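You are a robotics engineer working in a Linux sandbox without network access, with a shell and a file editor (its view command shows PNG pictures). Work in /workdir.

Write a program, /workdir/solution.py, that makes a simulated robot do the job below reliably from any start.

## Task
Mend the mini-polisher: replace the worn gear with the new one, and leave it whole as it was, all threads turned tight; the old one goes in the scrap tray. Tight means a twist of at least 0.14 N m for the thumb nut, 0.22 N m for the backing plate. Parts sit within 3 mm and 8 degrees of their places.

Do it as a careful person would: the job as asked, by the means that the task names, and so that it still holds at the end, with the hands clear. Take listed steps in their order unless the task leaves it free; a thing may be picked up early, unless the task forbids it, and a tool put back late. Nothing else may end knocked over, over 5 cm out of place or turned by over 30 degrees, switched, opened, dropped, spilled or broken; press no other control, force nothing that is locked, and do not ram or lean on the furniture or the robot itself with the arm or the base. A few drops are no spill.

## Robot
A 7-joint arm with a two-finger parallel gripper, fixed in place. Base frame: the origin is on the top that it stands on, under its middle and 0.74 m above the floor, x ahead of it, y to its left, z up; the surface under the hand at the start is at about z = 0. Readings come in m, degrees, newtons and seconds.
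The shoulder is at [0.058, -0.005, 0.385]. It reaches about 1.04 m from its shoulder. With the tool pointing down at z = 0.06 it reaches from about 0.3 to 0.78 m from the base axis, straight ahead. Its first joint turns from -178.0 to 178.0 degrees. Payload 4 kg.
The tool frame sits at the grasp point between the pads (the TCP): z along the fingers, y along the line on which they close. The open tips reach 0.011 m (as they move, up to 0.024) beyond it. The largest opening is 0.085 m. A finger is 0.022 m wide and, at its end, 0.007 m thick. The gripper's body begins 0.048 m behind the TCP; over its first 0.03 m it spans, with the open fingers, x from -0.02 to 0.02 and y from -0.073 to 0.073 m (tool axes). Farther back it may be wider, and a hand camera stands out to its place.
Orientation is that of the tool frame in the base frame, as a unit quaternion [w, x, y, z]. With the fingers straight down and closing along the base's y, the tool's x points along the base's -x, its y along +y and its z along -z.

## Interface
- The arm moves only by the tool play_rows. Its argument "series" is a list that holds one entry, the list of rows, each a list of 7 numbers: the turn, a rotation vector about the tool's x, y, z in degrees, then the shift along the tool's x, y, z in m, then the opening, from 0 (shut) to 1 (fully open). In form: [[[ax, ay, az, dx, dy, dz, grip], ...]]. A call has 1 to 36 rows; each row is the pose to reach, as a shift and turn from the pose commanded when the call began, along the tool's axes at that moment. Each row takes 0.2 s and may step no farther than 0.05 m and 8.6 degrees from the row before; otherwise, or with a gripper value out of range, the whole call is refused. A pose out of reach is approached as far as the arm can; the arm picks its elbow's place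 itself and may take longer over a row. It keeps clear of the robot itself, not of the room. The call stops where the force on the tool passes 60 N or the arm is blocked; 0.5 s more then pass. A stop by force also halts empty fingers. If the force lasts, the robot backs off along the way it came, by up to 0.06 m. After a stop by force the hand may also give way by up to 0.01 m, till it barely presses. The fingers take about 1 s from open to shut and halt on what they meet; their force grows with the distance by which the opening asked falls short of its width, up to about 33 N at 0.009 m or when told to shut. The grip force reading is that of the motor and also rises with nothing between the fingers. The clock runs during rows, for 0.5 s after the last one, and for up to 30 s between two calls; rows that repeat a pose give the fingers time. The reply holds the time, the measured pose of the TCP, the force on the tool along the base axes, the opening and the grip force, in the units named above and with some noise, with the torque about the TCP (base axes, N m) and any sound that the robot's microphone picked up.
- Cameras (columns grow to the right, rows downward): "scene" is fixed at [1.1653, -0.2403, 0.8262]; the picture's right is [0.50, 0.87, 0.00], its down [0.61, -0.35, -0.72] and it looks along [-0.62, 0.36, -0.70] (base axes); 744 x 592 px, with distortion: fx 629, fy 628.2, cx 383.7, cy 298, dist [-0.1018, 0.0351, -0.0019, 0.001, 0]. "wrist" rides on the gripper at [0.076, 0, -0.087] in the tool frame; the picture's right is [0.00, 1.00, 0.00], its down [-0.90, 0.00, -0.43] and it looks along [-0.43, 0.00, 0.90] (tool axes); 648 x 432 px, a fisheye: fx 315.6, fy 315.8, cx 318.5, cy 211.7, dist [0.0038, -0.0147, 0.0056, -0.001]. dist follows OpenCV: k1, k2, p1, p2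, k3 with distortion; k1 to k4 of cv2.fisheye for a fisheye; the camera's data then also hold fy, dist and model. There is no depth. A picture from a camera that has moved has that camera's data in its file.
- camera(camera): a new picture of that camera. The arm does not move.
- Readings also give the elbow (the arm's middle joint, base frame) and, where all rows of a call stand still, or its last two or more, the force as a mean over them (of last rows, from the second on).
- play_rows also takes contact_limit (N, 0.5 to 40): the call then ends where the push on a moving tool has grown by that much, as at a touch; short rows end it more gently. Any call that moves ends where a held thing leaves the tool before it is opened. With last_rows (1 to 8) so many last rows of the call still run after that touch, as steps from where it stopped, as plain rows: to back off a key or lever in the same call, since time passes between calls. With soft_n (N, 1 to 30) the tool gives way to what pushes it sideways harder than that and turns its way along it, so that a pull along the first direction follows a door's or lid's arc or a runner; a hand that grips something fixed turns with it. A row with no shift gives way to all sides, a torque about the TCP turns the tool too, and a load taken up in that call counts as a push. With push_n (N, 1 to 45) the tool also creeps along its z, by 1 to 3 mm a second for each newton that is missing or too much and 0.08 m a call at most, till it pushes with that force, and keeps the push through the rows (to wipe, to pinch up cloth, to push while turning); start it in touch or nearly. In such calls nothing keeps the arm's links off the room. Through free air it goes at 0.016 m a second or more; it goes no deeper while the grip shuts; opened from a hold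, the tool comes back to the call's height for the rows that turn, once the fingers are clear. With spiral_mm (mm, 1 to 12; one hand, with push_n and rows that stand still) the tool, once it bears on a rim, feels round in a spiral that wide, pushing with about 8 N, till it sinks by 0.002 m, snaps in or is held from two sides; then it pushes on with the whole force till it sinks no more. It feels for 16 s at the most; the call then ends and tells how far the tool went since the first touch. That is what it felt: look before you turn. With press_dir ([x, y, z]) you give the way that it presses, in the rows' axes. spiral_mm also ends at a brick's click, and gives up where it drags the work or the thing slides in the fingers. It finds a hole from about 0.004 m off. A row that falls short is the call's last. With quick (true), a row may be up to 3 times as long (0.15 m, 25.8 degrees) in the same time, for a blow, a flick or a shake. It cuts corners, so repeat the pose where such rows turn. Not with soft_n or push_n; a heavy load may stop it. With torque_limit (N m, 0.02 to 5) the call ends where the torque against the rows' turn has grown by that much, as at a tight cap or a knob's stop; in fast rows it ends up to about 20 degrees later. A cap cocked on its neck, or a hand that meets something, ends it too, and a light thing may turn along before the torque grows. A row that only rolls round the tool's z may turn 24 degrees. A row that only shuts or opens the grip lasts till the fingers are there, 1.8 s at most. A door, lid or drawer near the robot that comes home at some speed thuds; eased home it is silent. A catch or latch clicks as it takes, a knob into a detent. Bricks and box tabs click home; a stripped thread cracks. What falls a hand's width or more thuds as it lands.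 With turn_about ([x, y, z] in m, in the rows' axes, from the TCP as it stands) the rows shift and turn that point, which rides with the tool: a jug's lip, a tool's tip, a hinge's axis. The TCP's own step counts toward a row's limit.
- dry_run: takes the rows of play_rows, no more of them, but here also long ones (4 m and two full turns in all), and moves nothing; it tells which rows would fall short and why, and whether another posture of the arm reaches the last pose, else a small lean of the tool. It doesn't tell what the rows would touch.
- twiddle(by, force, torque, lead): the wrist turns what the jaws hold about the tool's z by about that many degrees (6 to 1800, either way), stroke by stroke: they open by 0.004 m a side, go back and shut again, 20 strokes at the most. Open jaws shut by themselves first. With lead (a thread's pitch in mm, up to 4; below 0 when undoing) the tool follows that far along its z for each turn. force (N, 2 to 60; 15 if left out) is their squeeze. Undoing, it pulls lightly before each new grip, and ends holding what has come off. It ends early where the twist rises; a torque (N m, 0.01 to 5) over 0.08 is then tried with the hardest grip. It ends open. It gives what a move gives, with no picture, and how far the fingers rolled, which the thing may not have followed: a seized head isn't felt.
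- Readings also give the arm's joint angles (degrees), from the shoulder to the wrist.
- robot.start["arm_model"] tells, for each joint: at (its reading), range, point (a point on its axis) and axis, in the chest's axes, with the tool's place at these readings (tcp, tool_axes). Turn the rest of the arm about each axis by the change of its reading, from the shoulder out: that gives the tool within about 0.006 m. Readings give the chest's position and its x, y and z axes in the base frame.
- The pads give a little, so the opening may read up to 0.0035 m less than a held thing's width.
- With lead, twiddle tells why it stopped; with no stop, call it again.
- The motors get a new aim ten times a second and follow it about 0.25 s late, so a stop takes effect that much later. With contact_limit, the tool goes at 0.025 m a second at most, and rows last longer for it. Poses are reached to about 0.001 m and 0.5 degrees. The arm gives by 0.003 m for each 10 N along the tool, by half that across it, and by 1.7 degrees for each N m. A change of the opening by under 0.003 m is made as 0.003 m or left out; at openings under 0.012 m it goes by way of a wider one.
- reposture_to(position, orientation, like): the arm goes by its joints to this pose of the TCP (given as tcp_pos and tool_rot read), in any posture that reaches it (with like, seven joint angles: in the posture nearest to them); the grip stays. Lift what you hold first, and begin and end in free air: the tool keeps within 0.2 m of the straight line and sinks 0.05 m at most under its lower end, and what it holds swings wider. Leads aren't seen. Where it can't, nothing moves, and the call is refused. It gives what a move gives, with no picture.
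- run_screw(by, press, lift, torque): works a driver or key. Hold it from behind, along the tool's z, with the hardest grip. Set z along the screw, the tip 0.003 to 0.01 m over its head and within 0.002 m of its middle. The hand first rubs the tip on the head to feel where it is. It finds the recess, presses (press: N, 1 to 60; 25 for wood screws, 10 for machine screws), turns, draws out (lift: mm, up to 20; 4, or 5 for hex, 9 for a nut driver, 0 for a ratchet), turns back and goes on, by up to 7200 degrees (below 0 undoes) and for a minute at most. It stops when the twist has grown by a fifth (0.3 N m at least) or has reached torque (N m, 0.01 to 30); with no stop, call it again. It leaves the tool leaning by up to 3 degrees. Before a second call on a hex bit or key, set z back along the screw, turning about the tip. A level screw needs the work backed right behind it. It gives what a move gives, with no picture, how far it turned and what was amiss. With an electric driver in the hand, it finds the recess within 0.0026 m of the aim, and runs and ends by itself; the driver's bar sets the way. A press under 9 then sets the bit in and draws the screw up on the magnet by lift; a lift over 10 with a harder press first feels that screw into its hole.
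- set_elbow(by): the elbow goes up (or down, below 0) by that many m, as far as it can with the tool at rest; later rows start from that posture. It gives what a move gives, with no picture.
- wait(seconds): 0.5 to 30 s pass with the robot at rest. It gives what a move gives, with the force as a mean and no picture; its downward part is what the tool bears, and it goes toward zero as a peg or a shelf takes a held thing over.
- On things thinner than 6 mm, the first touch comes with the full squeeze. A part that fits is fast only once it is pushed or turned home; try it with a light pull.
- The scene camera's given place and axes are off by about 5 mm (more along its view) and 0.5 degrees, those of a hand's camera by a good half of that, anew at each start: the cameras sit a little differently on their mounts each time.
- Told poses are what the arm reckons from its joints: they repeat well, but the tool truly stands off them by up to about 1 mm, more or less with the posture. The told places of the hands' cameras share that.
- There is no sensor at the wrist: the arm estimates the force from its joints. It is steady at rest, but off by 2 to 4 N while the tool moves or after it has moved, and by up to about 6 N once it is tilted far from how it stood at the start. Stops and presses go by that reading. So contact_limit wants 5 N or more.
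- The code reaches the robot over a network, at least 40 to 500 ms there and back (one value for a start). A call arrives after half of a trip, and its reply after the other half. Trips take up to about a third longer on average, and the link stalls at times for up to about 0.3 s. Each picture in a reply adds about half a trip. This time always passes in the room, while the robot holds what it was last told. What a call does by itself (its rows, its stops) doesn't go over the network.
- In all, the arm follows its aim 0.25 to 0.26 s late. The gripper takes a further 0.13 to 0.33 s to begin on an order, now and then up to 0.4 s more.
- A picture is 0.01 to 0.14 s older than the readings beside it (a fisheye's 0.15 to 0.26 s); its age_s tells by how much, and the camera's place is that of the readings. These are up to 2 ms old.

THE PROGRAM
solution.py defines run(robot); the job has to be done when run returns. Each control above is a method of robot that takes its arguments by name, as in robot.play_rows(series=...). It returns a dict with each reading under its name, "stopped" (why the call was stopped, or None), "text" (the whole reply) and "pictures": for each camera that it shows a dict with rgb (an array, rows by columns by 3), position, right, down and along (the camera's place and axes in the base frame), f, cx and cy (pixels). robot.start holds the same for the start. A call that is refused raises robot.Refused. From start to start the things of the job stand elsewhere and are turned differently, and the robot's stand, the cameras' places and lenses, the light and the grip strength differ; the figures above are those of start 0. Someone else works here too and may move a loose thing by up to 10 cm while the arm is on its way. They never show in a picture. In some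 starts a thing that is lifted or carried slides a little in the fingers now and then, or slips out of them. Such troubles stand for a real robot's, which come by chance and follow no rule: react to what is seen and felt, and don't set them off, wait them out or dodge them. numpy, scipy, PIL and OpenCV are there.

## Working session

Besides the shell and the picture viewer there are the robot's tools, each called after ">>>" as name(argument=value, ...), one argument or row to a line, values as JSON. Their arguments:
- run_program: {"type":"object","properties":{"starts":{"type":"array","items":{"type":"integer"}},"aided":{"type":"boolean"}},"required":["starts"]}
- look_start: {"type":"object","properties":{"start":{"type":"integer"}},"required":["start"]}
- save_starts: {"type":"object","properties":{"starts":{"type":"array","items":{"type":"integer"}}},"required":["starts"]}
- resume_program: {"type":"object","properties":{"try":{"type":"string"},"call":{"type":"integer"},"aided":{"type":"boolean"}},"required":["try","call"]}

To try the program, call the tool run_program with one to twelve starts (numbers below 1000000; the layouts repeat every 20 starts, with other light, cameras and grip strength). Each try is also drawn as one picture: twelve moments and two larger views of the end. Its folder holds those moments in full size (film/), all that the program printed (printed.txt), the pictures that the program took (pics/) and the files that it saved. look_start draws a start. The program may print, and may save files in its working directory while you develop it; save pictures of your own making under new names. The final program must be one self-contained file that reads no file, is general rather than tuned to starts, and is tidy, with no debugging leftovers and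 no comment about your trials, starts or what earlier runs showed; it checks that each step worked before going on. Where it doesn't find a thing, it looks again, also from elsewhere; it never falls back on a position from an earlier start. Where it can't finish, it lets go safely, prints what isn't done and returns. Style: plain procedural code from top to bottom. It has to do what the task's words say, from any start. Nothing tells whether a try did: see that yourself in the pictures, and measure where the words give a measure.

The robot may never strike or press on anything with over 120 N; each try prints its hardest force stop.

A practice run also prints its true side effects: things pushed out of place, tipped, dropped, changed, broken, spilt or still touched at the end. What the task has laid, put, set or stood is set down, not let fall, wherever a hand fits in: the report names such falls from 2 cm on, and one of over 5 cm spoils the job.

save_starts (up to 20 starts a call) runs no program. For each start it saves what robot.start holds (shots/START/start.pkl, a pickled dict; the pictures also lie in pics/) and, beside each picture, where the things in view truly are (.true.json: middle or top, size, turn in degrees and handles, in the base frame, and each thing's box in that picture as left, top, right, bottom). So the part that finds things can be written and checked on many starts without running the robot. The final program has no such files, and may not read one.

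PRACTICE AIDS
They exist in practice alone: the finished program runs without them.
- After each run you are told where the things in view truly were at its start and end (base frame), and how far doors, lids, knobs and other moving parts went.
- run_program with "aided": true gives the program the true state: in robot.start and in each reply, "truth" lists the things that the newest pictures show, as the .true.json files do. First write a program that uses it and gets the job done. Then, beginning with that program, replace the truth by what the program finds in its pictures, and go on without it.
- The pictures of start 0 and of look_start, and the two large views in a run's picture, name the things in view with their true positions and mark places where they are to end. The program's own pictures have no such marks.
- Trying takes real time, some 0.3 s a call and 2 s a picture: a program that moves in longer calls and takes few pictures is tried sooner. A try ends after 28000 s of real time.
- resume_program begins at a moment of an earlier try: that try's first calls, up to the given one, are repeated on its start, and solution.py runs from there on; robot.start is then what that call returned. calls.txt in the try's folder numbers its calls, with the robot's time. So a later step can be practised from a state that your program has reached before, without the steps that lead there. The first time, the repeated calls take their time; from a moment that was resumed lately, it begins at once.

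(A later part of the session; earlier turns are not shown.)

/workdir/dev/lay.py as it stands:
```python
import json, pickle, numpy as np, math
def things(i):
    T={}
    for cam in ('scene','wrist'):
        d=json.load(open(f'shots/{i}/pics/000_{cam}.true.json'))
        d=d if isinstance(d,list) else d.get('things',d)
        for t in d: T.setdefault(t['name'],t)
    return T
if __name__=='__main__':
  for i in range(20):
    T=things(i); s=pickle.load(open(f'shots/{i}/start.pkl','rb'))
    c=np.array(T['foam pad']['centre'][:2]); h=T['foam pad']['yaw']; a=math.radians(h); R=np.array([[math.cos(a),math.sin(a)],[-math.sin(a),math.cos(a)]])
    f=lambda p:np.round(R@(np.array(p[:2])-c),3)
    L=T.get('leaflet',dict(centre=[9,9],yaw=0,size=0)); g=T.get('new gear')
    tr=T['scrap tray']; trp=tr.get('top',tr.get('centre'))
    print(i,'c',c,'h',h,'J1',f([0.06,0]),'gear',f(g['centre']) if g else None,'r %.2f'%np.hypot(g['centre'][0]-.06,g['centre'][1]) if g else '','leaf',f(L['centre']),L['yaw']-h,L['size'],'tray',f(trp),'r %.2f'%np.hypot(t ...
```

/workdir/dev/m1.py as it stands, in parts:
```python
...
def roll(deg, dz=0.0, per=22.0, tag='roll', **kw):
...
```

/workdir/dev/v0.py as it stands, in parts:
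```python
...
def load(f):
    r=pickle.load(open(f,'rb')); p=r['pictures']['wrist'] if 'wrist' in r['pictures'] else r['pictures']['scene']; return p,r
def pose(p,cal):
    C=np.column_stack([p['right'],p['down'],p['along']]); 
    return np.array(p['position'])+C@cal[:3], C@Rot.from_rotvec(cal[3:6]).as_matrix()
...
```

View /tmp/m.png

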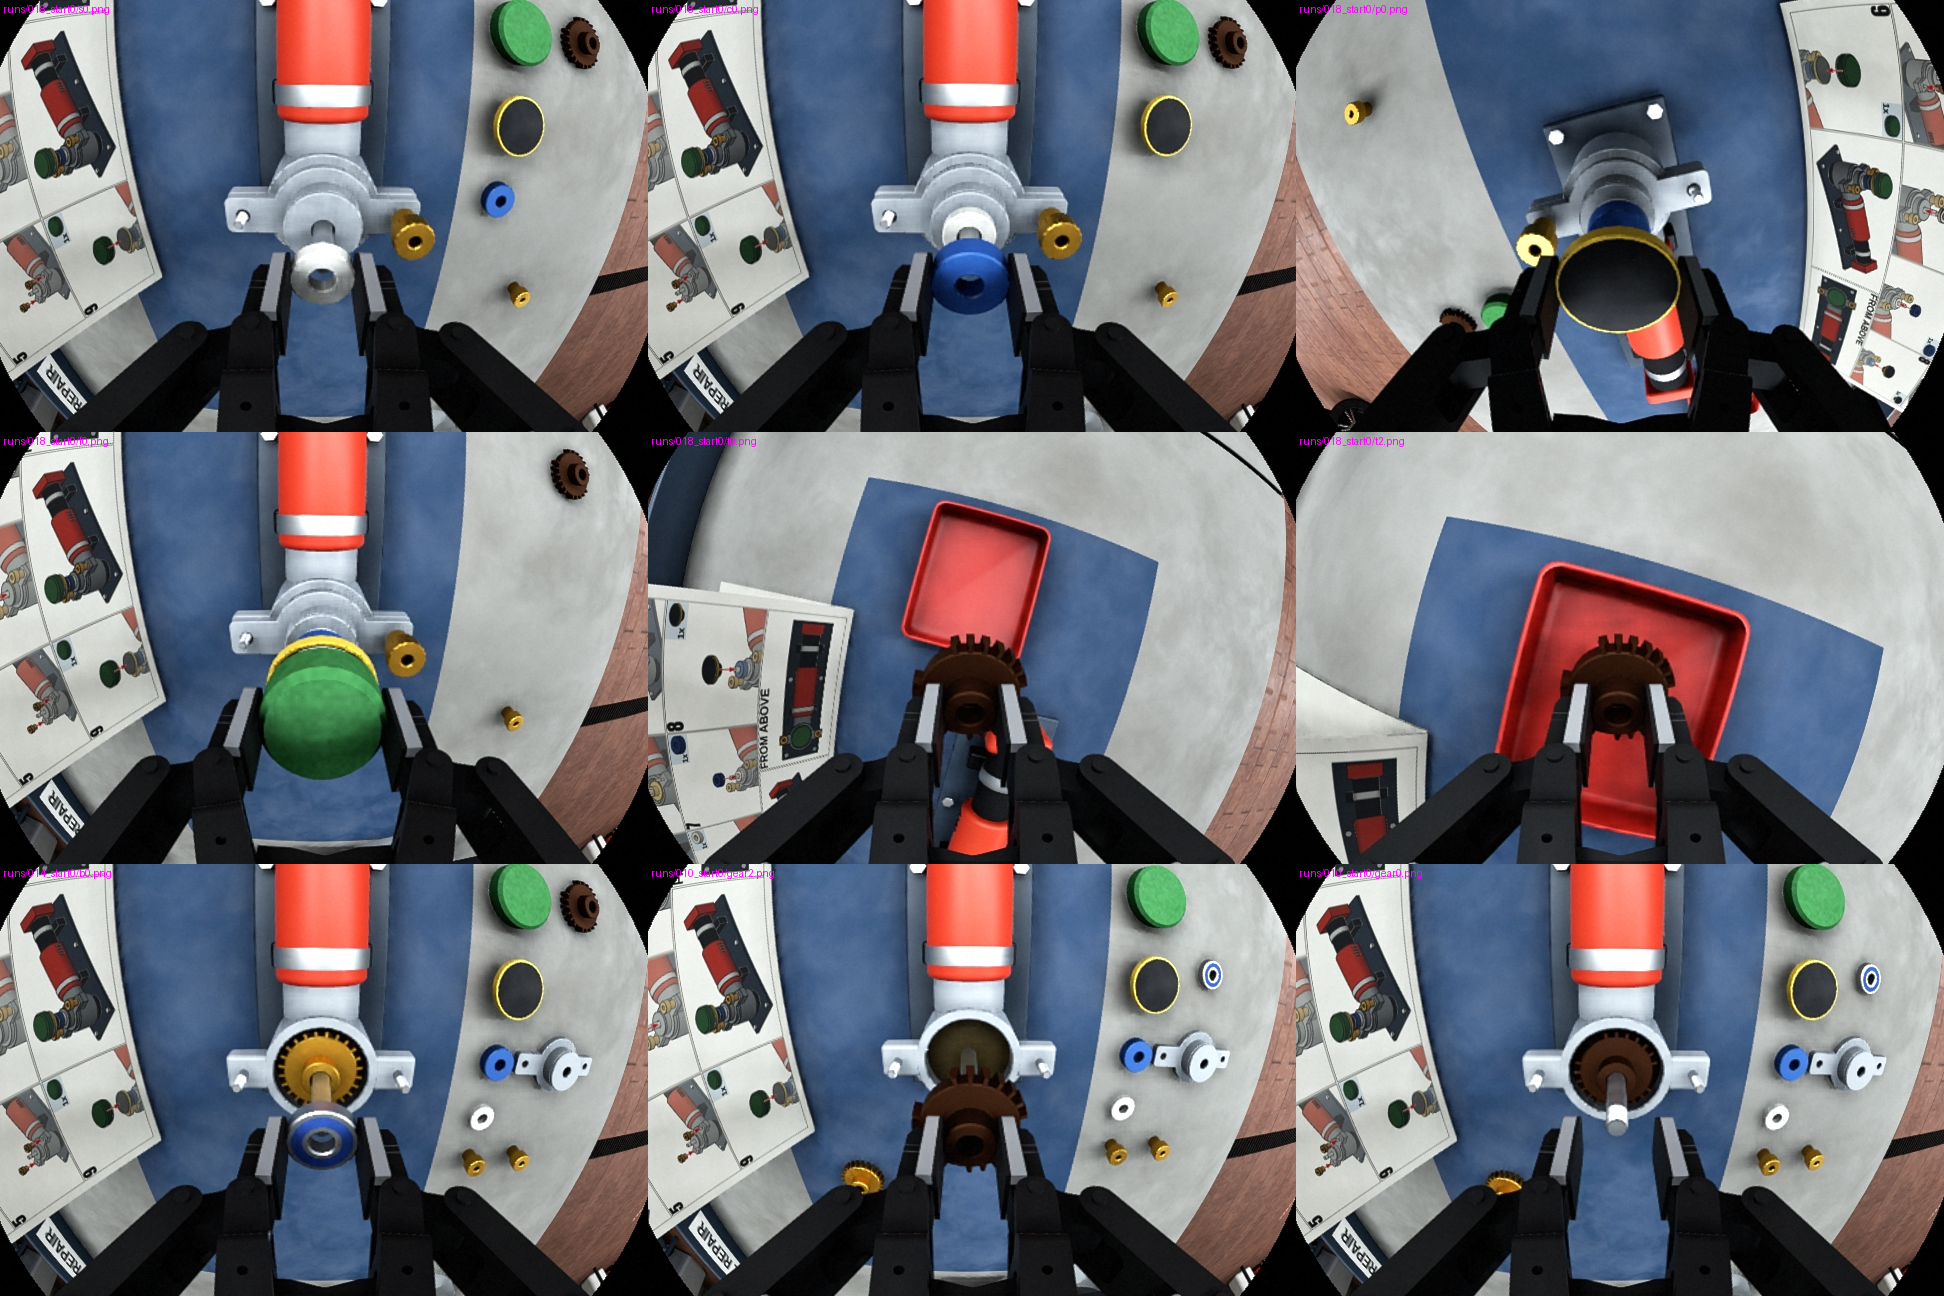

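```bash
mkdir -p /workdir/src; cd /workdir; cat > src/a_head.py <<'EOF'
"""Mend the mini-polisher: strip it down, swap the worn gear for the new one and build it up again."""
import math
from types import SimpleNamespace

import cv2
import numpy as np
from scipy.optimize import least_squares
from scipy.spatial.transform import Rotation

MM = 0.001
FULL_OPENING = 0.085
BASE_AXIS = np.array([0.06, 0.0])

arm = SimpleNamespace()
job = SimpleNamespace(mount=np.zeros(6))


class Trouble(Exception):
    """A step that cannot be finished."""


def unit(degrees):
    return np.array([math.cos(math.radians(degrees)), math.sin(math.radians(degrees))])


def bearing_of(vector):
    return math.degrees(math.atan2(vector[1], vector[0]))


def wrap(degrees):
    return (degrees + 180) % 360 - 180


def length(vector):
    return float(np.linalg.norm(vector))


EOF
cat > src/b_cam.py <<'EOF'
# ---------------------------------------------------------------- cameras

def camera_pose(picture, mount=None):
    """Place and axes of the camera; those of the wrist camera are corrected by its measured mounting error."""
    place = np.array(picture['position'], float)
    axes = np.column_stack([picture['right'], picture['down'], picture['along']])
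    if picture['model'] != 'fisheye':
        return place, axes
    mount = job.mount if mount is None else mount
    return place + axes @ mount[:3], axes @ Rotation.from_rotvec(mount[3:]).as_matrix()


def project(picture, points, mount=None):
    """Pixels of points that are given in the base frame."""
    place, axes = camera_pose(picture, mount)
    x, y, z = np.moveaxis((np.asarray(points, float) - place) @ axes, -1, 0)
    k = picture['dist']
    if picture['model'] == 'fisheye':
        off_axis = np.hypot(x, y)
        angle = np.arctan2(off_axis, z)
        scale = angle * np.polyval([k[3], k[2], k[1], k[0], 1], angle ** 2) / np.maximum(off_axis, 1e-9)
        u, v = scale * x, scale * y
    else:
        x, y = x / np.maximum(z, 1e-3), y / np.maximum(z, 1e-3)
        r2 = np.minimum(x * x + y * y, 2.0)
        scale = np.polyval([k[4], k[1], k[0], 1], r2)
        u = x * scale + 2 * k[2] * x * y + k[3] * (r2 + 2 * x * x)
        v = y * scale + 2 * k[3] * x * y + k[2] * (r2 + 2 * y * y)
    return np.stack([picture['f'] * u + picture['cx'], picture['fy'] * v + picture['cy']], -1)


def sample(image, pixels):
    """Image values at a two-dimensional array of pixels; zero outside the image."""
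    pixels = pixels.astype(np.float32)
    return cv2.remap(image, pixels[..., 0], pixels[..., 1], cv2.INTER_LINEAR)


def plan_view(picture, centre, height, half, cell):
    """The picture redrawn as a map of the level plane at that height, and the x, y of each of its cells."""
    steps = np.arange(-round(half / cell), round(half / cell) + 1) * cell
    places = np.stack(np.meshgrid(centre[0] + steps, centre[1] + steps), -1)
    points = np.dstack([places, np.full(places.shape[:2], height)])
    return sample(picture['rgb'].astype(np.float32), project(picture, points)), places


def ramp(value, low, high):
    return np.clip((value - low) / (high - low), 0, 1)


def colour(image, name):
    """How surely each pixel has the named colour, from 0 to 1."""
    r, g, b = np.moveaxis(np.asarray(image, np.float32) + 6, -1, 0)
    if name == 'green':
        return ramp(g / np.maximum(r, b), 1.12, 1.3)
    if name == 'red':
        return ramp(r / np.maximum(g, b), 1.55, 1.9) * ramp(r, 70, 110)
    if name == 'brass':
        return ramp(np.minimum(r, 1.15 * g) / b, 1.2, 1.45) * ramp(g / r, 0.55, 0.65) * ramp(r, 50, 90)
    raise ValueError(name)


def disc(radius, inner=-1.0):
    """A kernel that averages over a disc or ring; the radii are in cells."""
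    steps = np.arange(-math.ceil(radius), math.ceil(radius) + 1)
    distance = np.hypot(*np.meshgrid(steps, steps))
    kernel = np.clip(radius + 0.5 - distance, 0, 1) * np.clip(distance - inner + 0.5, 0, 1)
    return (kernel / kernel.sum()).astype(np.float32)


def peaks(score, count, spacing):
    """The indices of the highest separate peaks of a map."""
    score, found = score.copy(), []
    for _ in range(count):
        row, column = np.unravel_index(np.argmax(score), score.shape)
        found.append((row, column))
        cv2.circle(score, (int(column), int(row)), int(spacing), -1e3, -1)
    return found


def spot_polisher(picture):
    """Rough place of the spindle and heading of the tail: a green pad with a red body leading away from it."""
    cell = 3 * MM
    view, places = plan_view(picture, BASE_AXIS, 0.16, 0.95, cell)
    green = colour(view, 'green')
    score = cv2.filter2D(green, -1, disc(0.027 / cell)) - cv2.filter2D(green, -1, disc(0.062 / cell, 0.046 / cell))
    score = cv2.GaussianBlur(score, (0, 0), 1.5)
    red = colour(picture['rgb'], 'red')
    headings = np.arange(-180, 180, 2.0)
    along, across = (a.ravel() for a in np.meshgrid(np.linspace(0.08, 0.16, 9), np.linspace(-0.03, 0.03, 7)))
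    best = (0.25, None)
    for peak in peaks(score, 4, 0.05 / cell):
        body = [places[peak] + np.outer(along, unit(h)) + np.outer(across, unit(h + 90)) for h in headings]
        body = np.dstack([body, np.full((len(headings), len(along)), 0.06)])
        redness = sample(red, project(picture, body)).mean(1)
        redness = sum(np.roll(redness, shift) for shift in range(-3, 4)) / 7
        merit = score[peak] * redness.max()
        if merit > best[0] and score[peak] > 0.6:
            best = (merit, (places[peak], headings[redness.argmax()]))
    return best[1]


EOF
cat > dev/t1.py <<'EOF'
import sys, pickle, time; sys.path.insert(0,'dev')
exec(open('src/a_head.py').read()+open('src/b_cam.py').read())
from lay import things
for i in range(20):
    s=pickle.load(open(f'shots/{i}/start.pkl','rb')); T=things(i); c=np.array(T['foam pad']['centre'][:2]); h=T['foam pad']['yaw']
    o=[]
    for cam in ('scene','wrist'):
        t=time.time(); r=spot_polisher(s['pictures'][cam])
        o.append(None if r is None else (np.round((r[0]-c)*1000),wrap(r[1]-h)))
    print(i,o,'%.2f'%(time.time()-t))
EOF
python3 dev/t1.py
```

```text
0 [(array([11., -8.]), np.float64(-2.0)), (array([2., 4.]), np.float64(0.0))] 0.07
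1 [(array([24.,  6.]), np.float64(-2.0)), (array([ 3., -3.]), np.float64(0.0))] 0.06
2 [(array([27., -2.]), np.float64(-2.0)), (array([ 0., -2.]), np.float64(0.0))] 0.06
3 [(array([-4., -4.]), np.float64(-2.0)), None] 0.06
4 [(array([-1., -6.]), np.float64(-2.0)), (array([-4.,  0.]), np.float64(0.0))] 0.06
5 [(array([ -1., -11.]), np.float64(-2.0)), None] 0.06
6 [(array([10., -1.]), np.float64(-2.0)), (array([ 4., -1.]), np.float64(-2.0))] 0.06
7 [(array([3., 5.]), np.float64(-4.0)), (array([-6., -4.]), np.float64(0.0))] 0.05
8 [(array([-10.,  13.]), np.float64(-2.0)), None] 0.05
9 [(array([-6., -4.]), np.float64(-4.0)), None] 0.05
10 [(array([ -2., -19.]), np.float64(0.0)), (array([-2., -1.]), np.float64(-2.0))] 0.06
11 [(array([-11.,  -2.]), np.float64(-4.0)), (array([-5.,  1.]), np.float64(-2.0))] 0.05
12 [(array([0., 4.]), np.float64(-2.0)), (array([-6.,  1.]), np.float64(2.0))] 0.05
13 [(array([ 0., 10.]), np.float64(-4.0)), (array([-9., 13.]), np.float64(-2.0))] 0.06
14 [(array([-7., 14.]), np.float64(-3.0)), (array([-4., -1.]), np.float64(1.0))] 0.06
15 [(array([ 2., 13.]), np.float64(-2.0)), (array([-1., -2.]), np.float64(0.0))] 0.06
16 [(array([ 7., 15.]), np.float64(-2.0)), (array([  1., -12.]), np.float64(-6.0))] 0.06
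17 [(array([ 13., -22.]), np.float64(-1.0)), None] 0.07
18 [(array([ -7., -15.]), np.float64(-4.0)), (array([-1., -3.]), np.float64(2.0))] 0.06
19 [(array([12., -6.]), np.float64(0.0)), (array([-3.,  0.]), np.float64(0.0))] 0.07
```

```bash
cd /workdir; cat > src/dbg.py <<'EOF'
import pickle, time as _time
from PIL import Image
LOG = open('log.txt', 'a')
DBG = SimpleNamespace(n=0, t0=_time.process_time())
def log(*a):
    print(*[np.round(x, 4) if isinstance(x, (np.ndarray, float, np.floating)) else x for x in a], file=LOG); LOG.flush()
def show(r):
    import sys
    f = sys._getframe(2); names = []
    while f and len(names) < 3 and f.f_code.co_name != 'run':
        names.append(f.f_code.co_name); f = f.f_back
    DBG.n += 1
    R = axes_of(r['tool_rot'])
    log('#%d' % DBG.n, '<'.join(names), 't', r['clock'], 'p', r['tcp_pos'], 'a %.1f' % math.degrees(math.atan2(R[0,1], -R[1,1])), 'F', r.get('mean force', r['force']), 'Tz', r['wrist_torque'][2], 'w', r['grip_width'], 'gf', r['grip_force'], 'J', [round(r['joint angles'][i]) for i in (0, 2, 6)], (r['stopped'] or '')[:110])
    extra=[l for l in r['text'].split('\n') if not l.startswith(('clock','tcp_pos','tool_rot','force:','wrist_torque','grip_width','grip_force','joint angles','elbow','chest','joints allow','mean force','stopped in row'))]
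    if extra: log('    |', ' / '.join(extra)[:400])
def keep(r, cam):
    import sys
    DBG.n += 1
    name = '%04d_%s' % (DBG.n, sys._getframe(2).f_code.co_name)
    pickle.dump(dict(picture=r['pictures'][cam], truth=r.get('truth'), mount=job.mount.copy(), reply={k: v for k, v in arm.reply.items() if k not in ('pictures', 'truth')}, part=getattr(DBG, 'part', None), job={k: v for k, v in vars(job).items() if k in ('spindle', 'heading')}), open(name + '.pkl', 'wb'))
    DBG.truth = r.get('truth') or []
    log('#%d' % DBG.n, 'PIC', name, cam)
def truth(name):
    for t in getattr(DBG, 'truth', []):
        if name in t['name']: log('   T', t['name'], t.get('centre', t.get('top')), 'yaw', t['yaw'], 'tilt', t.get('tilt'), t.get('foot_top_z'))


EOF
cat > src/d_arm.py <<'EOF'
# ---------------------------------------------------------------- arm

def axes_of(quaternion):
    return Rotation.from_quat(np.roll(quaternion, -1)).as_matrix()


def tool_axes(heading, lean=0.0):
    """Fingers down with the camera's side toward the heading; a lean swings the fingertips toward that side."""
    return Rotation.from_euler('ZY', [heading, -lean], degrees=True).as_matrix() @ np.diag([1.0, -1.0, -1.0])


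def tip_reach(width):
    """How far the fingertips reach beyond the TCP at that opening."""
    link = 0.05715
    sine = 0.6428 - (FULL_OPENING - width) / 2 / link
    return 0.011 + link * (math.sqrt(1 - sine * sine) - 0.766)


def outward(place):
    """The heading that points away from the robot at that place; the wrist is in mid-range there."""
    return bearing_of(np.asarray(place)[:2] - BASE_AXIS)


def tcp():
    return np.array(arm.reply['tcp_pos'])


def lift_force():
    return arm.reply.get('mean force', arm.reply['force'])[2]


def resync():
    """Take the measured pose as the commanded one."""
    arm.place, arm.axes, arm.samples = tcp(), axes_of(arm.reply['tool_rot']), 1
    arm.heading += wrap(bearing_of([-arm.axes[1, 1], arm.axes[0, 1]]) - arm.heading)
    arm.lean = math.degrees(math.asin(np.clip(arm.axes[2, 0], -1, 1)))


def play(rows, **options):
    """Play rows at the present opening; tells whether they ran to their end."""
    grip = min(1.0, arm.opening / FULL_OPENING)
    arm.reply = arm.robot.play_rows(series=[[[*map(float, row), grip] for row in rows]], **options)
    show(arm.reply)  # DBG
    return not arm.reply['stopped'] and 'out of reach' not in arm.reply['text']


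def move(place=None, heading=None, lean=None, opening=None, step=0.04, hold=0, free=True, **options):
    """Go straight to a pose; tells whether it was reached. In free air the readings trim the commanded pose."""
    start = np.array([*arm.place, arm.heading, arm.lean])
    goal = np.array([*(arm.place if place is None else place), arm.heading if heading is None else heading,
                     arm.lean if lean is None else lean])
    if opening is not None:
        arm.opening = opening
    way = goal - start
    count = max(1, math.ceil(length(way[:3]) / step), math.ceil(np.abs(way[3:]).sum() / 7.5))
    for first in range(0, count, 22):
        poses = [start + way * (i + 1) / count for i in range(first, min(count, first + 22))]
        rows = [[*Rotation.from_matrix(arm.axes.T @ tool_axes(*pose[3:])).as_rotvec(degrees=True),
                 *(pose[:3] - arm.place) @ arm.axes] for pose in poses]
        if not play(rows + rows[-1:] * hold, **options):
            if arm.reply['stopped'] and length(way[3:]) < 1 < length(way[:3]) / MM:
                along = way[:3] / length(way[:3])
                arm.place = arm.place + along * ((tcp() - arm.place) @ along)
            else:
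                resync()
            return False
        arm.place, arm.heading, arm.lean = poses[-1][:3], poses[-1][3], poses[-1][4]
        arm.axes = tool_axes(arm.heading, arm.lean)
        if free and length(way[:3]) > 5 * MM:
            arm.samples += 1
            gain = max(1 / arm.samples, 0.1)
            turn = Rotation.from_matrix(arm.axes.T @ axes_of(arm.reply['tool_rot'])).as_rotvec()
            arm.place = arm.place + gain * (tcp() - arm.place)
            arm.axes = arm.axes @ Rotation.from_rotvec(gain * turn).as_matrix()
    return True


def jaws(opening):
    """Open or shut the fingers; gives the width that they come to."""
    arm.opening = opening
    play([[0] * 6])
    return arm.reply['grip_width']


def roll(degrees, sink=0.0, **options):
    """Turn about the upright tool, clockwise seen from above, and sink meanwhile; tells whether it got there."""
    count = max(1, math.ceil(abs(degrees) / 22))
    done = play([[0, 0, degrees * i / count, 0, 0, sink * i / count] for i in range(1, count + 1)], **options)
    share = 1.0
    if not done:
        middle = arm.heading - degrees / 2
        now = axes_of(arm.reply['tool_rot'])
        share = 0.5 - wrap(bearing_of(now[:, 0]) - middle) / degrees
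    arm.place = arm.place - [0, 0, sink * share]
    arm.heading -= degrees * share
    arm.axes = arm.axes @ Rotation.from_euler('z', degrees * share, degrees=True).as_matrix()
    return done


def look(camera='wrist'):
    reply = arm.robot.camera(camera=camera)
    keep(reply, camera)  # DBG
    return reply['pictures'][camera]


def wake(robot):
    """Take over the arm, and bring it into a posture from which the wrist can roll far both ways."""
    arm.robot, arm.reply, arm.opening = robot, robot.start, FULL_OPENING
    joints = robot.start['joint angles']
    arm.heading = outward(tcp()) + joints[6]
    resync()
    if joints[1] > 0 and abs(joints[2]) < 90 and joints[3] > 0 and abs(joints[4]) < 90:
        return
    for turn in (0, 90, -90):
        heading = outward(tcp()) + turn
        orientation = np.roll(Rotation.from_matrix(tool_axes(heading)).as_quat(), 1)
        try:
            arm.reply = robot.reposture_to(position=[*map(float, tcp()[:2]), 0.45], orientation=orientation.tolist(),
                                           like=[outward(tcp()), 20, 0, 85, 0, 80, turn])
        except robot.Refused as refusal:
            log('refused', refusal)  # DBG
            continue
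        show(arm.reply)  # DBG
        log(arm.reply['joint angles'])  # DBG
        arm.heading = heading
        resync()
        return


EOF
cat > dev/c1.py <<'EOF'
def run(robot):
    wake(robot)
    c, h = spot_polisher(robot.start['pictures']['scene'])
    h = outward(c) + wrap(h - outward(c))
    side = 1 if arm.heading > outward(arm.place) else -1
    a = outward(c) + side * 150
    move([*c, max(0.33, arm.place[2])], a)
    move([*c, 0.3]); time_pic = look()
    c, h2 = spot_polisher(time_pic); h += wrap(h2 - h)
    move([*c, 0.195]); look()
    for b in (h + side * 90, h, h - side * 90):
        roll(arm.heading - b); look()
    roll(arm.heading - h)
    move([*(c - 0.076 * unit(h)), 0.195]); look()
    move([*(c - 0.076 * unit(h)), 0.33]); look()
    move([*(c - 0.02 * unit(h) - 0.17 * unit(h + 90)), 0.25]); look()
    look('scene')
    log('wall', _time.time())
EOF
cat src/a_head.py src/dbg.py src/b_cam.py src/d_arm.py dev/c1.py > solution.py
```

```text
(no output)
```

>>> run_program(
  starts=[0,1,3,5,6,7,8,11,13,14,16,17],
  aided=true,
)

```text
start 0: the program ran to its end; ended at 25 s after 19 calls; force stops 0; side effects: none; picture: runs/019_start0/film.png
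truly, at the start (base frame, m): new gear middle [0.313, 0.261, 0.011], turned 82.0 degrees; gear cover middle [0.49, 0.14, 0.087], turned 0.0 degrees; grease seal middle [0.49, 0.14, 0.103], turned 0.0 degrees; dust collar middle [0.49, 0.14, 0.113], turned 0.0 degrees; foam pad middle [0.49, 0.14, 0.154], turned 0.0 degrees; thumb nut middle [0.49, 0.094, 0.096], turned 0.0 degrees; thumb nut middle [0.49, 0.186, 0.096], turned 0.0 degrees; backing plate middle [0.49, 0.14, 0.13], turned 0.0 degrees; scrap tray top [0.855, 0.21, 0.004], turned 0.0 degrees; leaflet middle [0.586, 0.409, 0.133], turned 2.0 degrees
truly, at the end (base frame, m): new gear middle [0.313, 0.261, 0.011], turned 82.0 degrees; gear cover middle [0.49, 0.14, 0.087], turned 0.0 degrees; grease seal middle [0.49, 0.14, 0.103], turned 0.0 degrees; dust collar middle [0.49, 0.14, 0.113], turned 0.0 degrees; foam pad middle [0.49, 0.14, 0.154], turned 0.0 degrees; thumb nut middle [0.49, 0.094, 0.096], turned 0.0 degrees; thumb nut middle [0.49, 0.186, 0.096], turned 0.0 degrees; backing plate middle [0.49, 0.14, 0.13], turned 0.0 degrees; scrap tray top [0.855, 0.21, 0.004], turned 0.0 degrees

start 1: the program ran to its end; ended at 18 s after 19 calls; force stops 0; side effects: none; picture: runs/019_start1/film.png
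truly, at the start (base frame, m): new gear middle [0.584, 0.441, 0.011], turned -116.0 degrees; gear cover middle [0.39, 0.24, 0.087], turned 0.0 degrees; grease seal middle [0.39, 0.24, 0.103], turned 0.0 degrees; dust collar middle [0.39, 0.24, 0.113], turned 0.0 degrees; foam pad middle [0.39, 0.24, 0.154], turned 0.0 degrees; thumb nut middle [0.39, 0.194, 0.096], turned 0.0 degrees; thumb nut middle [0.39, 0.286, 0.096], turned 0.0 degrees; backing plate middle [0.39, 0.24, 0.13], turned 0.0 degrees; scrap tray top [0.755, 0.31, 0.004], turned 0.0 degrees
truly, at the end (base frame, m): new gear middle [0.584, 0.441, 0.011], turned -116.0 degrees; gear cover middle [0.39, 0.24, 0.087], turned 0.0 degrees; grease seal middle [0.39, 0.24, 0.103], turned 0.0 degrees; dust collar middle [0.39, 0.24, 0.113], turned 0.0 degrees; foam pad middle [0.39, 0.24, 0.154], turned 0.0 degrees; thumb nut middle [0.39, 0.194, 0.096], turned 0.0 degrees; thumb nut middle [0.39, 0.286, 0.096], turned 0.0 degrees; backing plate middle [0.39, 0.24, 0.13], turned 0.0 degrees; scrap tray top [0.755, 0.31, 0.004], turned 0.0 degrees

start 3: the program ran to its end; ended at 22 s after 19 calls; force stops 0; side effects: none; picture: runs/019_start3/film.png
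truly, at the start (base frame, m): new gear middle [0.309, -0.028, 0.011], turned -80.0 degrees; gear cover middle [0.49, 0.19, 0.087], turned 0.0 degrees; grease seal middle [0.49, 0.19, 0.103], turned 0.0 degrees; dust collar middle [0.49, 0.19, 0.113], turned 0.0 degrees; foam pad middle [0.49, 0.19, 0.154], turned 0.0 degrees; thumb nut middle [0.49, 0.144, 0.096], turned 0.0 degrees; thumb nut middle [0.49, 0.236, 0.096], turned 0.0 degrees; backing plate middle [0.49, 0.19, 0.13], turned 0.0 degrees; scrap tray top [0.855, 0.26, 0.004], turned 0.0 degrees; leaflet middle [0.487, 0.485, 0.133], turned 3.0 degrees
truly, at the end (base frame, m): new gear middle [0.309, -0.028, 0.011], turned -80.0 degrees; gear cover middle [0.49, 0.19, 0.087], turned 0.0 degrees; grease seal middle [0.49, 0.19, 0.103], turned 0.0 degrees; dust collar middle [0.49, 0.19, 0.113], turned 0.0 degrees; foam pad middle [0.49, 0.19, 0.154], turned 0.0 degrees; thumb nut middle [0.49, 0.144, 0.096], turned 0.0 degrees; thumb nut middle [0.49, 0.236, 0.096], turned 0.0 degrees; backing plate middle [0.49, 0.19, 0.13], turned 0.0 degrees; scrap tray top [0.855, 0.26, 0.004], turned 0.0 degrees

start 5: the program ran to its end; ended at 20 s after 19 calls; force stops 0; side effects: none; picture: runs/019_start5/film.png
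truly, at the start (base frame, m): new gear middle [0.076, -0.263, 0.011], turned -5.0 degrees; gear cover middle [0.19, -0.49, 0.087], turned -90.0 degrees; grease seal middle [0.19, -0.49, 0.103], turned -90.0 degrees; dust collar middle [0.19, -0.49, 0.113], turned -90.0 degrees; foam pad middle [0.19, -0.49, 0.154], turned -90.0 degrees; thumb nut middle [0.144, -0.49, 0.096], turned -90.0 degrees; thumb nut middle [0.236, -0.49, 0.096], turned -90.0 degrees; backing plate middle [0.19, -0.49, 0.13], turned -90.0 degrees; scrap tray top [0.26, -0.855, 0.004], turned -90.0 degrees; leaflet middle [0.454, -0.415, 0.133], turned -96.0 degrees
truly, at the end (base frame, m): new gear middle [0.076, -0.263, 0.011], turned -5.0 degrees; gear cover middle [0.19, -0.49, 0.087], turned -90.0 degrees; grease seal middle [0.19, -0.49, 0.103], turned -90.0 degrees; dust collar middle [0.19, -0.49, 0.113], turned -90.0 degrees; foam pad middle [0.19, -0.49, 0.154], turned -90.0 degrees; thumb nut middle [0.144, -0.49, 0.096], turned -90.0 degrees; thumb nut middle [0.236, -0.49, 0.096], turned -90.0 degrees; backing plate middle [0.19, -0.49, 0.13], turned -90.0 degrees; scrap tray top [0.26, -0.855, 0.004], turned -90.0 degrees

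start 6: the program ran to its end; ended at 19 s after 19 calls; force stops 0; side effects: none; picture: runs/019_start6/film.png
truly, at the start (base frame, m): new gear middle [0.138, -0.244, 0.011], turned -85.0 degrees; gear cover middle [0.14, -0.44, 0.087], turned -90.0 degrees; grease seal middle [0.14, -0.44, 0.103], turned -90.0 degrees; dust collar middle [0.14, -0.44, 0.113], turned -90.0 degrees; foam pad middle [0.14, -0.44, 0.154], turned -90.0 degrees; thumb nut middle [0.094, -0.44, 0.096], turned -90.0 degrees; thumb nut middle [0.186, -0.44, 0.096], turned -90.0 degrees; backing plate middle [0.14, -0.44, 0.13], turned -90.0 degrees; scrap tray top [0.21, -0.805, 0.004], turned -90.0 degrees; leaflet middle [0.387, -0.469, 0.133], turned -93.0 degrees
truly, at the end (base frame, m): new gear middle [0.138, -0.244, 0.011], turned -85.0 degrees; gear cover middle [0.14, -0.44, 0.087], turned -90.0 degrees; grease seal middle [0.14, -0.44, 0.103], turned -90.0 degrees; dust collar middle [0.14, -0.44, 0.113], turned -90.0 degrees; foam pad middle [0.14, -0.44, 0.154], turned -90.0 degrees; thumb nut middle [0.094, -0.44, 0.096], turned -90.0 degrees; thumb nut middle [0.186, -0.44, 0.096], turned -90.0 degrees; backing plate middle [0.14, -0.44, 0.13], turned -90.0 degrees; scrap tray top [0.21, -0.805, 0.004], turned -90.0 degrees; leaflet middle [0.387, -0.469, 0.133], turned -93.0 degrees

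start 7: the program ran to its end; ended at 17 s after 19 calls; force stops 0; side effects: none; picture: runs/019_start7/film.png
truly, at the start (base frame, m): new gear middle [0.398, 0.061, 0.011], turned 160.0 degrees; gear cover middle [0.39, 0.19, 0.087], turned 0.0 degrees; grease seal middle [0.39, 0.19, 0.103], turned 0.0 degrees; dust collar middle [0.39, 0.19, 0.113], turned 0.0 degrees; foam pad middle [0.39, 0.19, 0.154], turned 0.0 degrees; thumb nut middle [0.39, 0.144, 0.096], turned 0.0 degrees; thumb nut middle [0.39, 0.236, 0.096], turned 0.0 degrees; backing plate middle [0.39, 0.19, 0.13], turned 0.0 degrees; scrap tray top [0.755, 0.26, 0.004], turned 0.0 degrees; leaflet middle [0.444, 0.437, 0.133], turned 20.0 degrees
truly, at the end (base frame, m): new gear middle [0.398, 0.061, 0.011], turned 160.0 degrees; gear cover middle [0.39, 0.19, 0.087], turned 0.0 degrees; grease seal middle [0.39, 0.19, 0.103], turned 0.0 degrees; dust collar middle [0.39, 0.19, 0.113], turned 0.0 degrees; foam pad middle [0.39, 0.19, 0.154], turned 0.0 degrees; thumb nut middle [0.39, 0.144, 0.096], turned 0.0 degrees; thumb nut middle [0.39, 0.236, 0.096], turned 0.0 degrees; backing plate middle [0.39, 0.19, 0.13], turned 0.0 degrees; scrap tray top [0.755, 0.26, 0.004], turned 0.0 degrees

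start 8: the program ran to its end; ended at 26 s after 19 calls; force stops 0; side effects: none; picture: runs/019_start8/film.png
truly, at the start (base frame, m): new gear middle [0.313, 0.447, 0.011], turned 143.0 degrees; gear cover middle [0.34, 0.29, 0.087], turned 0.0 degrees; grease seal middle [0.34, 0.29, 0.103], turned 0.0 degrees; dust collar middle [0.34, 0.29, 0.113], turned 0.0 degrees; foam pad middle [0.34, 0.29, 0.154], turned 0.0 degrees; thumb nut middle [0.34, 0.244, 0.096], turned 0.0 degrees; thumb nut middle [0.34, 0.336, 0.096], turned 0.0 degrees; backing plate middle [0.34, 0.29, 0.13], turned 0.0 degrees; scrap tray top [0.705, 0.36, 0.004], turned 0.0 degrees
truly, at the end (base frame, m): new gear middle [0.313, 0.447, 0.011], turned 143.0 degrees; gear cover middle [0.34, 0.29, 0.087], turned 0.0 degrees; grease seal middle [0.34, 0.29, 0.103], turned 0.0 degrees; dust collar middle [0.34, 0.29, 0.113], turned 0.0 degrees; foam pad middle [0.34, 0.29, 0.154], turned 0.0 degrees; thumb nut middle [0.34, 0.244, 0.096], turned 0.0 degrees; thumb nut middle [0.34, 0.336, 0.096], turned 0.0 degrees; backing plate middle [0.34, 0.29, 0.13], turned 0.0 degrees; scrap tray top [0.705, 0.36, 0.004], turned 0.0 degrees

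start 11: the program ran to its end; ended at 32 s after 20 calls; force stops 0; side effects: none; picture: runs/019_start11/film.png
truly, at the start (base frame, m): new gear middle [0.24, 0.234, 0.011], turned 157.0 degrees; gear cover middle [0.44, 0.29, 0.087], turned 0.0 degrees; grease seal middle [0.44, 0.29, 0.103], turned 0.0 degrees; dust collar middle [0.44, 0.29, 0.113], turned 0.0 degrees; foam pad middle [0.44, 0.29, 0.154], turned 0.0 degrees; thumb nut middle [0.44, 0.244, 0.096], turned 0.0 degrees; thumb nut middle [0.44, 0.336, 0.096], turned 0.0 degrees; backing plate middle [0.44, 0.29, 0.13], turned 0.0 degrees; scrap tray top [0.805, 0.36, 0.004], turned 0.0 degrees
truly, at the end (base frame, m): new gear middle [0.24, 0.234, 0.011], turned 157.0 degrees; gear cover middle [0.44, 0.29, 0.087], turned 0.0 degrees; grease seal middle [0.44, 0.29, 0.103], turned 0.0 degrees; dust collar middle [0.44, 0.29, 0.113], turned 0.0 degrees; foam pad middle [0.44, 0.29, 0.154], turned 0.0 degrees; thumb nut middle [0.44, 0.244, 0.096], turned 0.0 degrees; thumb nut middle [0.44, 0.336, 0.096], turned 0.0 degrees; backing plate middle [0.44, 0.29, 0.13], turned 0.0 degrees; scrap tray top [0.805, 0.36, 0.004], turned 0.0 degrees

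start 13: the program ran to its end; ended at 28 s after 19 calls; force stops 0; side effects: none; picture: runs/019_start13/film.png
truly, at the start (base frame, m): new gear middle [0.271, 0.323, 0.011], turned -87.0 degrees; gear cover middle [0.39, 0.29, 0.087], turned 0.0 degrees; grease seal middle [0.39, 0.29, 0.103], turned 0.0 degrees; dust collar middle [0.39, 0.29, 0.113], turned 0.0 degrees; foam pad middle [0.39, 0.29, 0.154], turned 0.0 degrees; thumb nut middle [0.39, 0.244, 0.096], turned 0.0 degrees; thumb nut middle [0.39, 0.336, 0.096], turned 0.0 degrees; backing plate middle [0.39, 0.29, 0.13], turned 0.0 degrees; scrap tray top [0.755, 0.36, 0.004], turned 0.0 degrees; leaflet middle [0.274, 0.548, 0.133], turned -10.0 degrees
truly, at the end (base frame, m): new gear middle [0.271, 0.323, 0.011], turned -87.0 degrees; gear cover middle [0.39, 0.29, 0.087], turned 0.0 degrees; grease seal middle [0.39, 0.29, 0.103], turned 0.0 degrees; dust collar middle [0.39, 0.29, 0.113], turned 0.0 degrees; foam pad middle [0.39, 0.29, 0.154], turned 0.0 degrees; thumb nut middle [0.39, 0.244, 0.096], turned 0.0 degrees; thumb nut middle [0.39, 0.336, 0.096], turned 0.0 degrees; backing plate middle [0.39, 0.29, 0.13], turned 0.0 degrees; scrap tray top [0.755, 0.36, 0.004], turned 0.0 degrees

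start 14: the program ran to its end; ended at 22 s after 19 calls; force stops 0; side effects: none; picture: runs/019_start14/film.png
truly, at the start (base frame, m): new gear middle [0.309, 0.096, 0.011], turned -69.0 degrees; gear cover middle [0.445, -0.035, 0.087], turned -45.0 degrees; grease seal middle [0.445, -0.035, 0.103], turned -45.0 degrees; dust collar middle [0.445, -0.035, 0.113], turned -45.0 degrees; foam pad middle [0.445, -0.035, 0.154], turned -45.0 degrees; thumb nut middle [0.413, -0.068, 0.096], turned -45.0 degrees; thumb nut middle [0.478, -0.003, 0.096], turned -45.0 degrees; backing plate middle [0.445, -0.035, 0.13], turned -45.0 degrees; scrap tray top [0.753, -0.244, 0.004], turned -45.0 degrees; leaflet middle [0.581, 0.15, 0.133], turned -29.0 degrees
truly, at the end (base frame, m): new gear middle [0.309, 0.096, 0.011], turned -69.0 degrees; gear cover middle [0.445, -0.035, 0.087], turned -45.0 degrees; grease seal middle [0.445, -0.035, 0.103], turned -45.0 degrees; dust collar middle [0.445, -0.035, 0.113], turned -45.0 degrees; foam pad middle [0.445, -0.035, 0.154], turned -45.0 degrees; thumb nut middle [0.413, -0.068, 0.096], turned -45.0 degrees; thumb nut middle [0.478, -0.003, 0.096], turned -45.0 degrees; backing plate middle [0.445, -0.035, 0.13], turned -45.0 degrees; scrap tray top [0.753, -0.244, 0.004], turned -45.0 degrees; leaflet middle [0.581, 0.15, 0.133], turned -29.0 degrees

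start 16: the program ran to its end; ended at 17 s after 19 calls; force stops 0; side effects: none; picture: runs/019_start16/film.png
truly, at the start (base frame, m): new gear middle [0.197, 0.201, 0.011], turned -85.0 degrees; gear cover middle [0.44, 0.09, 0.087], turned 0.0 degrees; grease seal middle [0.44, 0.09, 0.103], turned 0.0 degrees; dust collar middle [0.44, 0.09, 0.113], turned 0.0 degrees; foam pad middle [0.44, 0.09, 0.154], turned 0.0 degrees; thumb nut middle [0.44, 0.044, 0.096], turned 0.0 degrees; thumb nut middle [0.44, 0.136, 0.096], turned 0.0 degrees; backing plate middle [0.44, 0.09, 0.13], turned 0.0 degrees; scrap tray top [0.805, 0.16, 0.004], turned 0.0 degrees
truly, at the end (base frame, m): new gear middle [0.197, 0.201, 0.011], turned -85.0 degrees; gear cover middle [0.44, 0.09, 0.087], turned 0.0 degrees; grease seal middle [0.44, 0.09, 0.103], turned 0.0 degrees; dust collar middle [0.44, 0.09, 0.113], turned 0.0 degrees; foam pad middle [0.44, 0.09, 0.154], turned 0.0 degrees; thumb nut middle [0.44, 0.044, 0.096], turned 0.0 degrees; thumb nut middle [0.44, 0.136, 0.096], turned 0.0 degrees; backing plate middle [0.44, 0.09, 0.13], turned 0.0 degrees; scrap tray top [0.805, 0.16, 0.004], turned 0.0 degrees; leaflet middle [0.46, 0.339, 0.133], turned 7.0 degrees

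start 17: the program ran to its end; ended at 23 s after 19 calls; force stops 0; side effects: none; picture: runs/019_start17/film.png
truly, at the start (base frame, m): new gear middle [0.267, -0.28, 0.011], turned -60.0 degrees; gear cover middle [0.41, -0.212, 0.087], turned -45.0 degrees; grease seal middle [0.41, -0.212, 0.103], turned -45.0 degrees; dust collar middle [0.41, -0.212, 0.113], turned -45.0 degrees; foam pad middle [0.41, -0.212, 0.154], turned -45.0 degrees; thumb nut middle [0.378, -0.245, 0.096], turned -45.0 degrees; thumb nut middle [0.443, -0.18, 0.096], turned -45.0 degrees; backing plate middle [0.41, -0.212, 0.13], turned -45.0 degrees; scrap tray top [0.718, -0.421, 0.004], turned -45.0 degrees
truly, at the end (base frame, m): new gear middle [0.267, -0.28, 0.011], turned -60.0 degrees; gear cover middle [0.41, -0.212, 0.087], turned -45.0 degrees; grease seal middle [0.41, -0.212, 0.103], turned -45.0 degrees; dust collar middle [0.41, -0.212, 0.113], turned -45.0 degrees; foam pad middle [0.41, -0.212, 0.154], turned -45.0 degrees; thumb nut middle [0.378, -0.245, 0.096], turned -45.0 degrees; thumb nut middle [0.443, -0.18, 0.096], turned -45.0 degrees; backing plate middle [0.41, -0.212, 0.13], turned -45.0 degrees; scrap tray top [0.718, -0.421, 0.004], turned -45.0 degrees
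```

```bash
cd /workdir; ls runs; grep -h wall runs/0{19,2?,3?}_*/log.txt; cat runs/*_start11/log.txt | cut -c1-220
```

```text
002_start0
003_start0
004_start0
005_start0
006_start0
007_start0
008_start0
009_start0
010_start0
011_start0
012_start0
013_start0
014_start0
015_start0
016_start0
017_start0
018_start0
019_start0
019_start1
019_start11
019_start13
019_start14
019_start16
019_start17
019_start3
019_start5
019_start6
019_start7
019_start8
wall 1798948344.5031
wall 1798948337.9266
wall 1798948333.7625
wall 1798948317.4315
wall 1798948326.6104
wall 1798948339.2643
wall 1798948341.7202
wall 1798948313.5468
wall 1798948313.1841
wall 1798948324.7283
wall 1798948310.7132
wall 1798948331.575
#1  t 7.7 p [0.4235, -0.0238, 0.4503] a -3.8 F [0.2, 1.4, -0.5] Tz 0.05 w 0.0853 gf 0.1 J [-4, 0, 0] 
[-4.0, 7.2, -0.1, 90.6, 0.0, 82.2, 0.1]
#2 move t 11.7 p [0.4285, 0.2876, 0.4492] a -111.9 F [1.8, 1.3, -2.0] Tz 0.14 w 0.0853 gf 0.1 J [38, 0, -150] 
#3 move t 13.2 p [0.429, 0.2881, 0.2998] a -111.9 F [2.1, 1.6, 0.7] Tz 0.23 w 0.0853 gf 0.1 J [37, -2, -151] 
#4 PIC 0004_run wrist
#5 move t 15.1 p [0.4376, 0.288, 0.1949] a -111.9 F [0.8, 1.7, -0.1] Tz 0.1 w 0.0853 gf 0.1 J [37, -1, -150] 
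#6 PIC 0006_run wrist
#7 roll t 16.6 p [0.4382, 0.2881, 0.1957] a -90.2 F [0.5, 1.7, -1.8] Tz 0.19 w 0.0853 gf 0.0 J [33, -6, -132] 
#8 PIC 0008_run wrist
#9 roll t 19.0 p [0.4384, 0.2888, 0.1952] a 0.3 F [2.5, 1.3, -1.5] Tz -0.05 w 0.0853 gf 0.0 J [9, -47, -70] 
#10 PIC 0010_run wrist
#11 roll t 21.6 p [0.4384, 0.2887, 0.1957] a 90.0 F [1.5, 1.8, -1.4] Tz -0.13 w 0.0853 gf 0.0 J [0, -72, 4] 
#12 PIC 0012_run wrist
#13 roll t 24.6 p [0.4383, 0.2881, 0.195] a -0.2 F [0.5, 1.8, -1.1] Tz -0.14 w 0.0853 gf 0.0 J [32, -8, -43] 
#14 move t 26.5 p [0.3629, 0.2881, 0.1956] a -0.2 F [2.6, 1.9, -0.9] Tz 0.03 w 0.0853 gf 0.0 J [37, -8, -50] 
#15 PIC 0015_run wrist
#16 move t 28.6 p [0.3623, 0.2885, 0.3307] a -0.2 F [1.6, 2.3, -1.3] Tz -0.06 w 0.0853 gf 0.1 J [36, -10, -47] 
#17 PIC 0017_run wrist
#18 move t 31.5 p [0.4177, 0.1193, 0.2505] a -0.2 F [1.4, 2.4, -0.2] Tz 0.15 w 0.0853 gf 0.0 J [14, -5, -21] 
#19 PIC 0019_run wrist
#20 PIC 0020_run scene
wall 1798948333.7625grep: runs/02?_*/log.txt: No such file or directory
grep: runs/03?_*/log.txt: No such file or directory
```

```bash
cd /workdir; cat > dev/pk.py <<'EOF'
import sys, pickle, glob, numpy as np
from PIL import Image, ImageDraw
def pmont(files, out, cols=3, crop=None, scale=1):
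    ims=[]
    for f in files:
        im=Image.fromarray(pickle.load(open(f,'rb'))['picture']['rgb'])
        if crop: im=im.crop(crop)
        if scale!=1: im=im.resize((int(im.width*scale),int(im.height*scale)),Image.LANCZOS)
        ImageDraw.Draw(im).text((3,3),f[-34:],fill=(255,0,255)); ims.append(im)
    sheet(ims,out,cols)
def sheet(ims,out,cols):
    ims=[Image.fromarray(np.clip(i,0,255).astype(np.uint8)) if isinstance(i,np.ndarray) else i for i in ims]
    w=max(i.width for i in ims);h=max(i.height for i in ims); rows=(len(ims)+cols-1)//cols
    M=Image.new('RGB',(w*cols,h*rows))
    for k,i in enumerate(ims): M.paste(i,((k%cols)*w,(k//cols)*h))
    M.save(out)
if __name__=='__main__':
    import argparse
    ap=argparse.ArgumentParser(); ap.add_argument('out'); ap.add_argument('files',nargs='+'); ap.add_argument('-c',type=int,default=3); ap.add_argument('-s',type=float,default=1); ap.add_argument('--crop')
    a=ap.parse_args(); pmont(a.files,a.out,a.c,tuple(map(int,a.crop.split(','))) if a.crop else None,a.s)
EOF
python3 dev/pk.py /tmp/m.png $(for s in 1 5 14; do ls runs/019_start$s/*.pkl | sed -n '2,4p;6p'; done) -c 4 --crop 170,30,470,330 -s 1.4
```

```text
(no output)
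```

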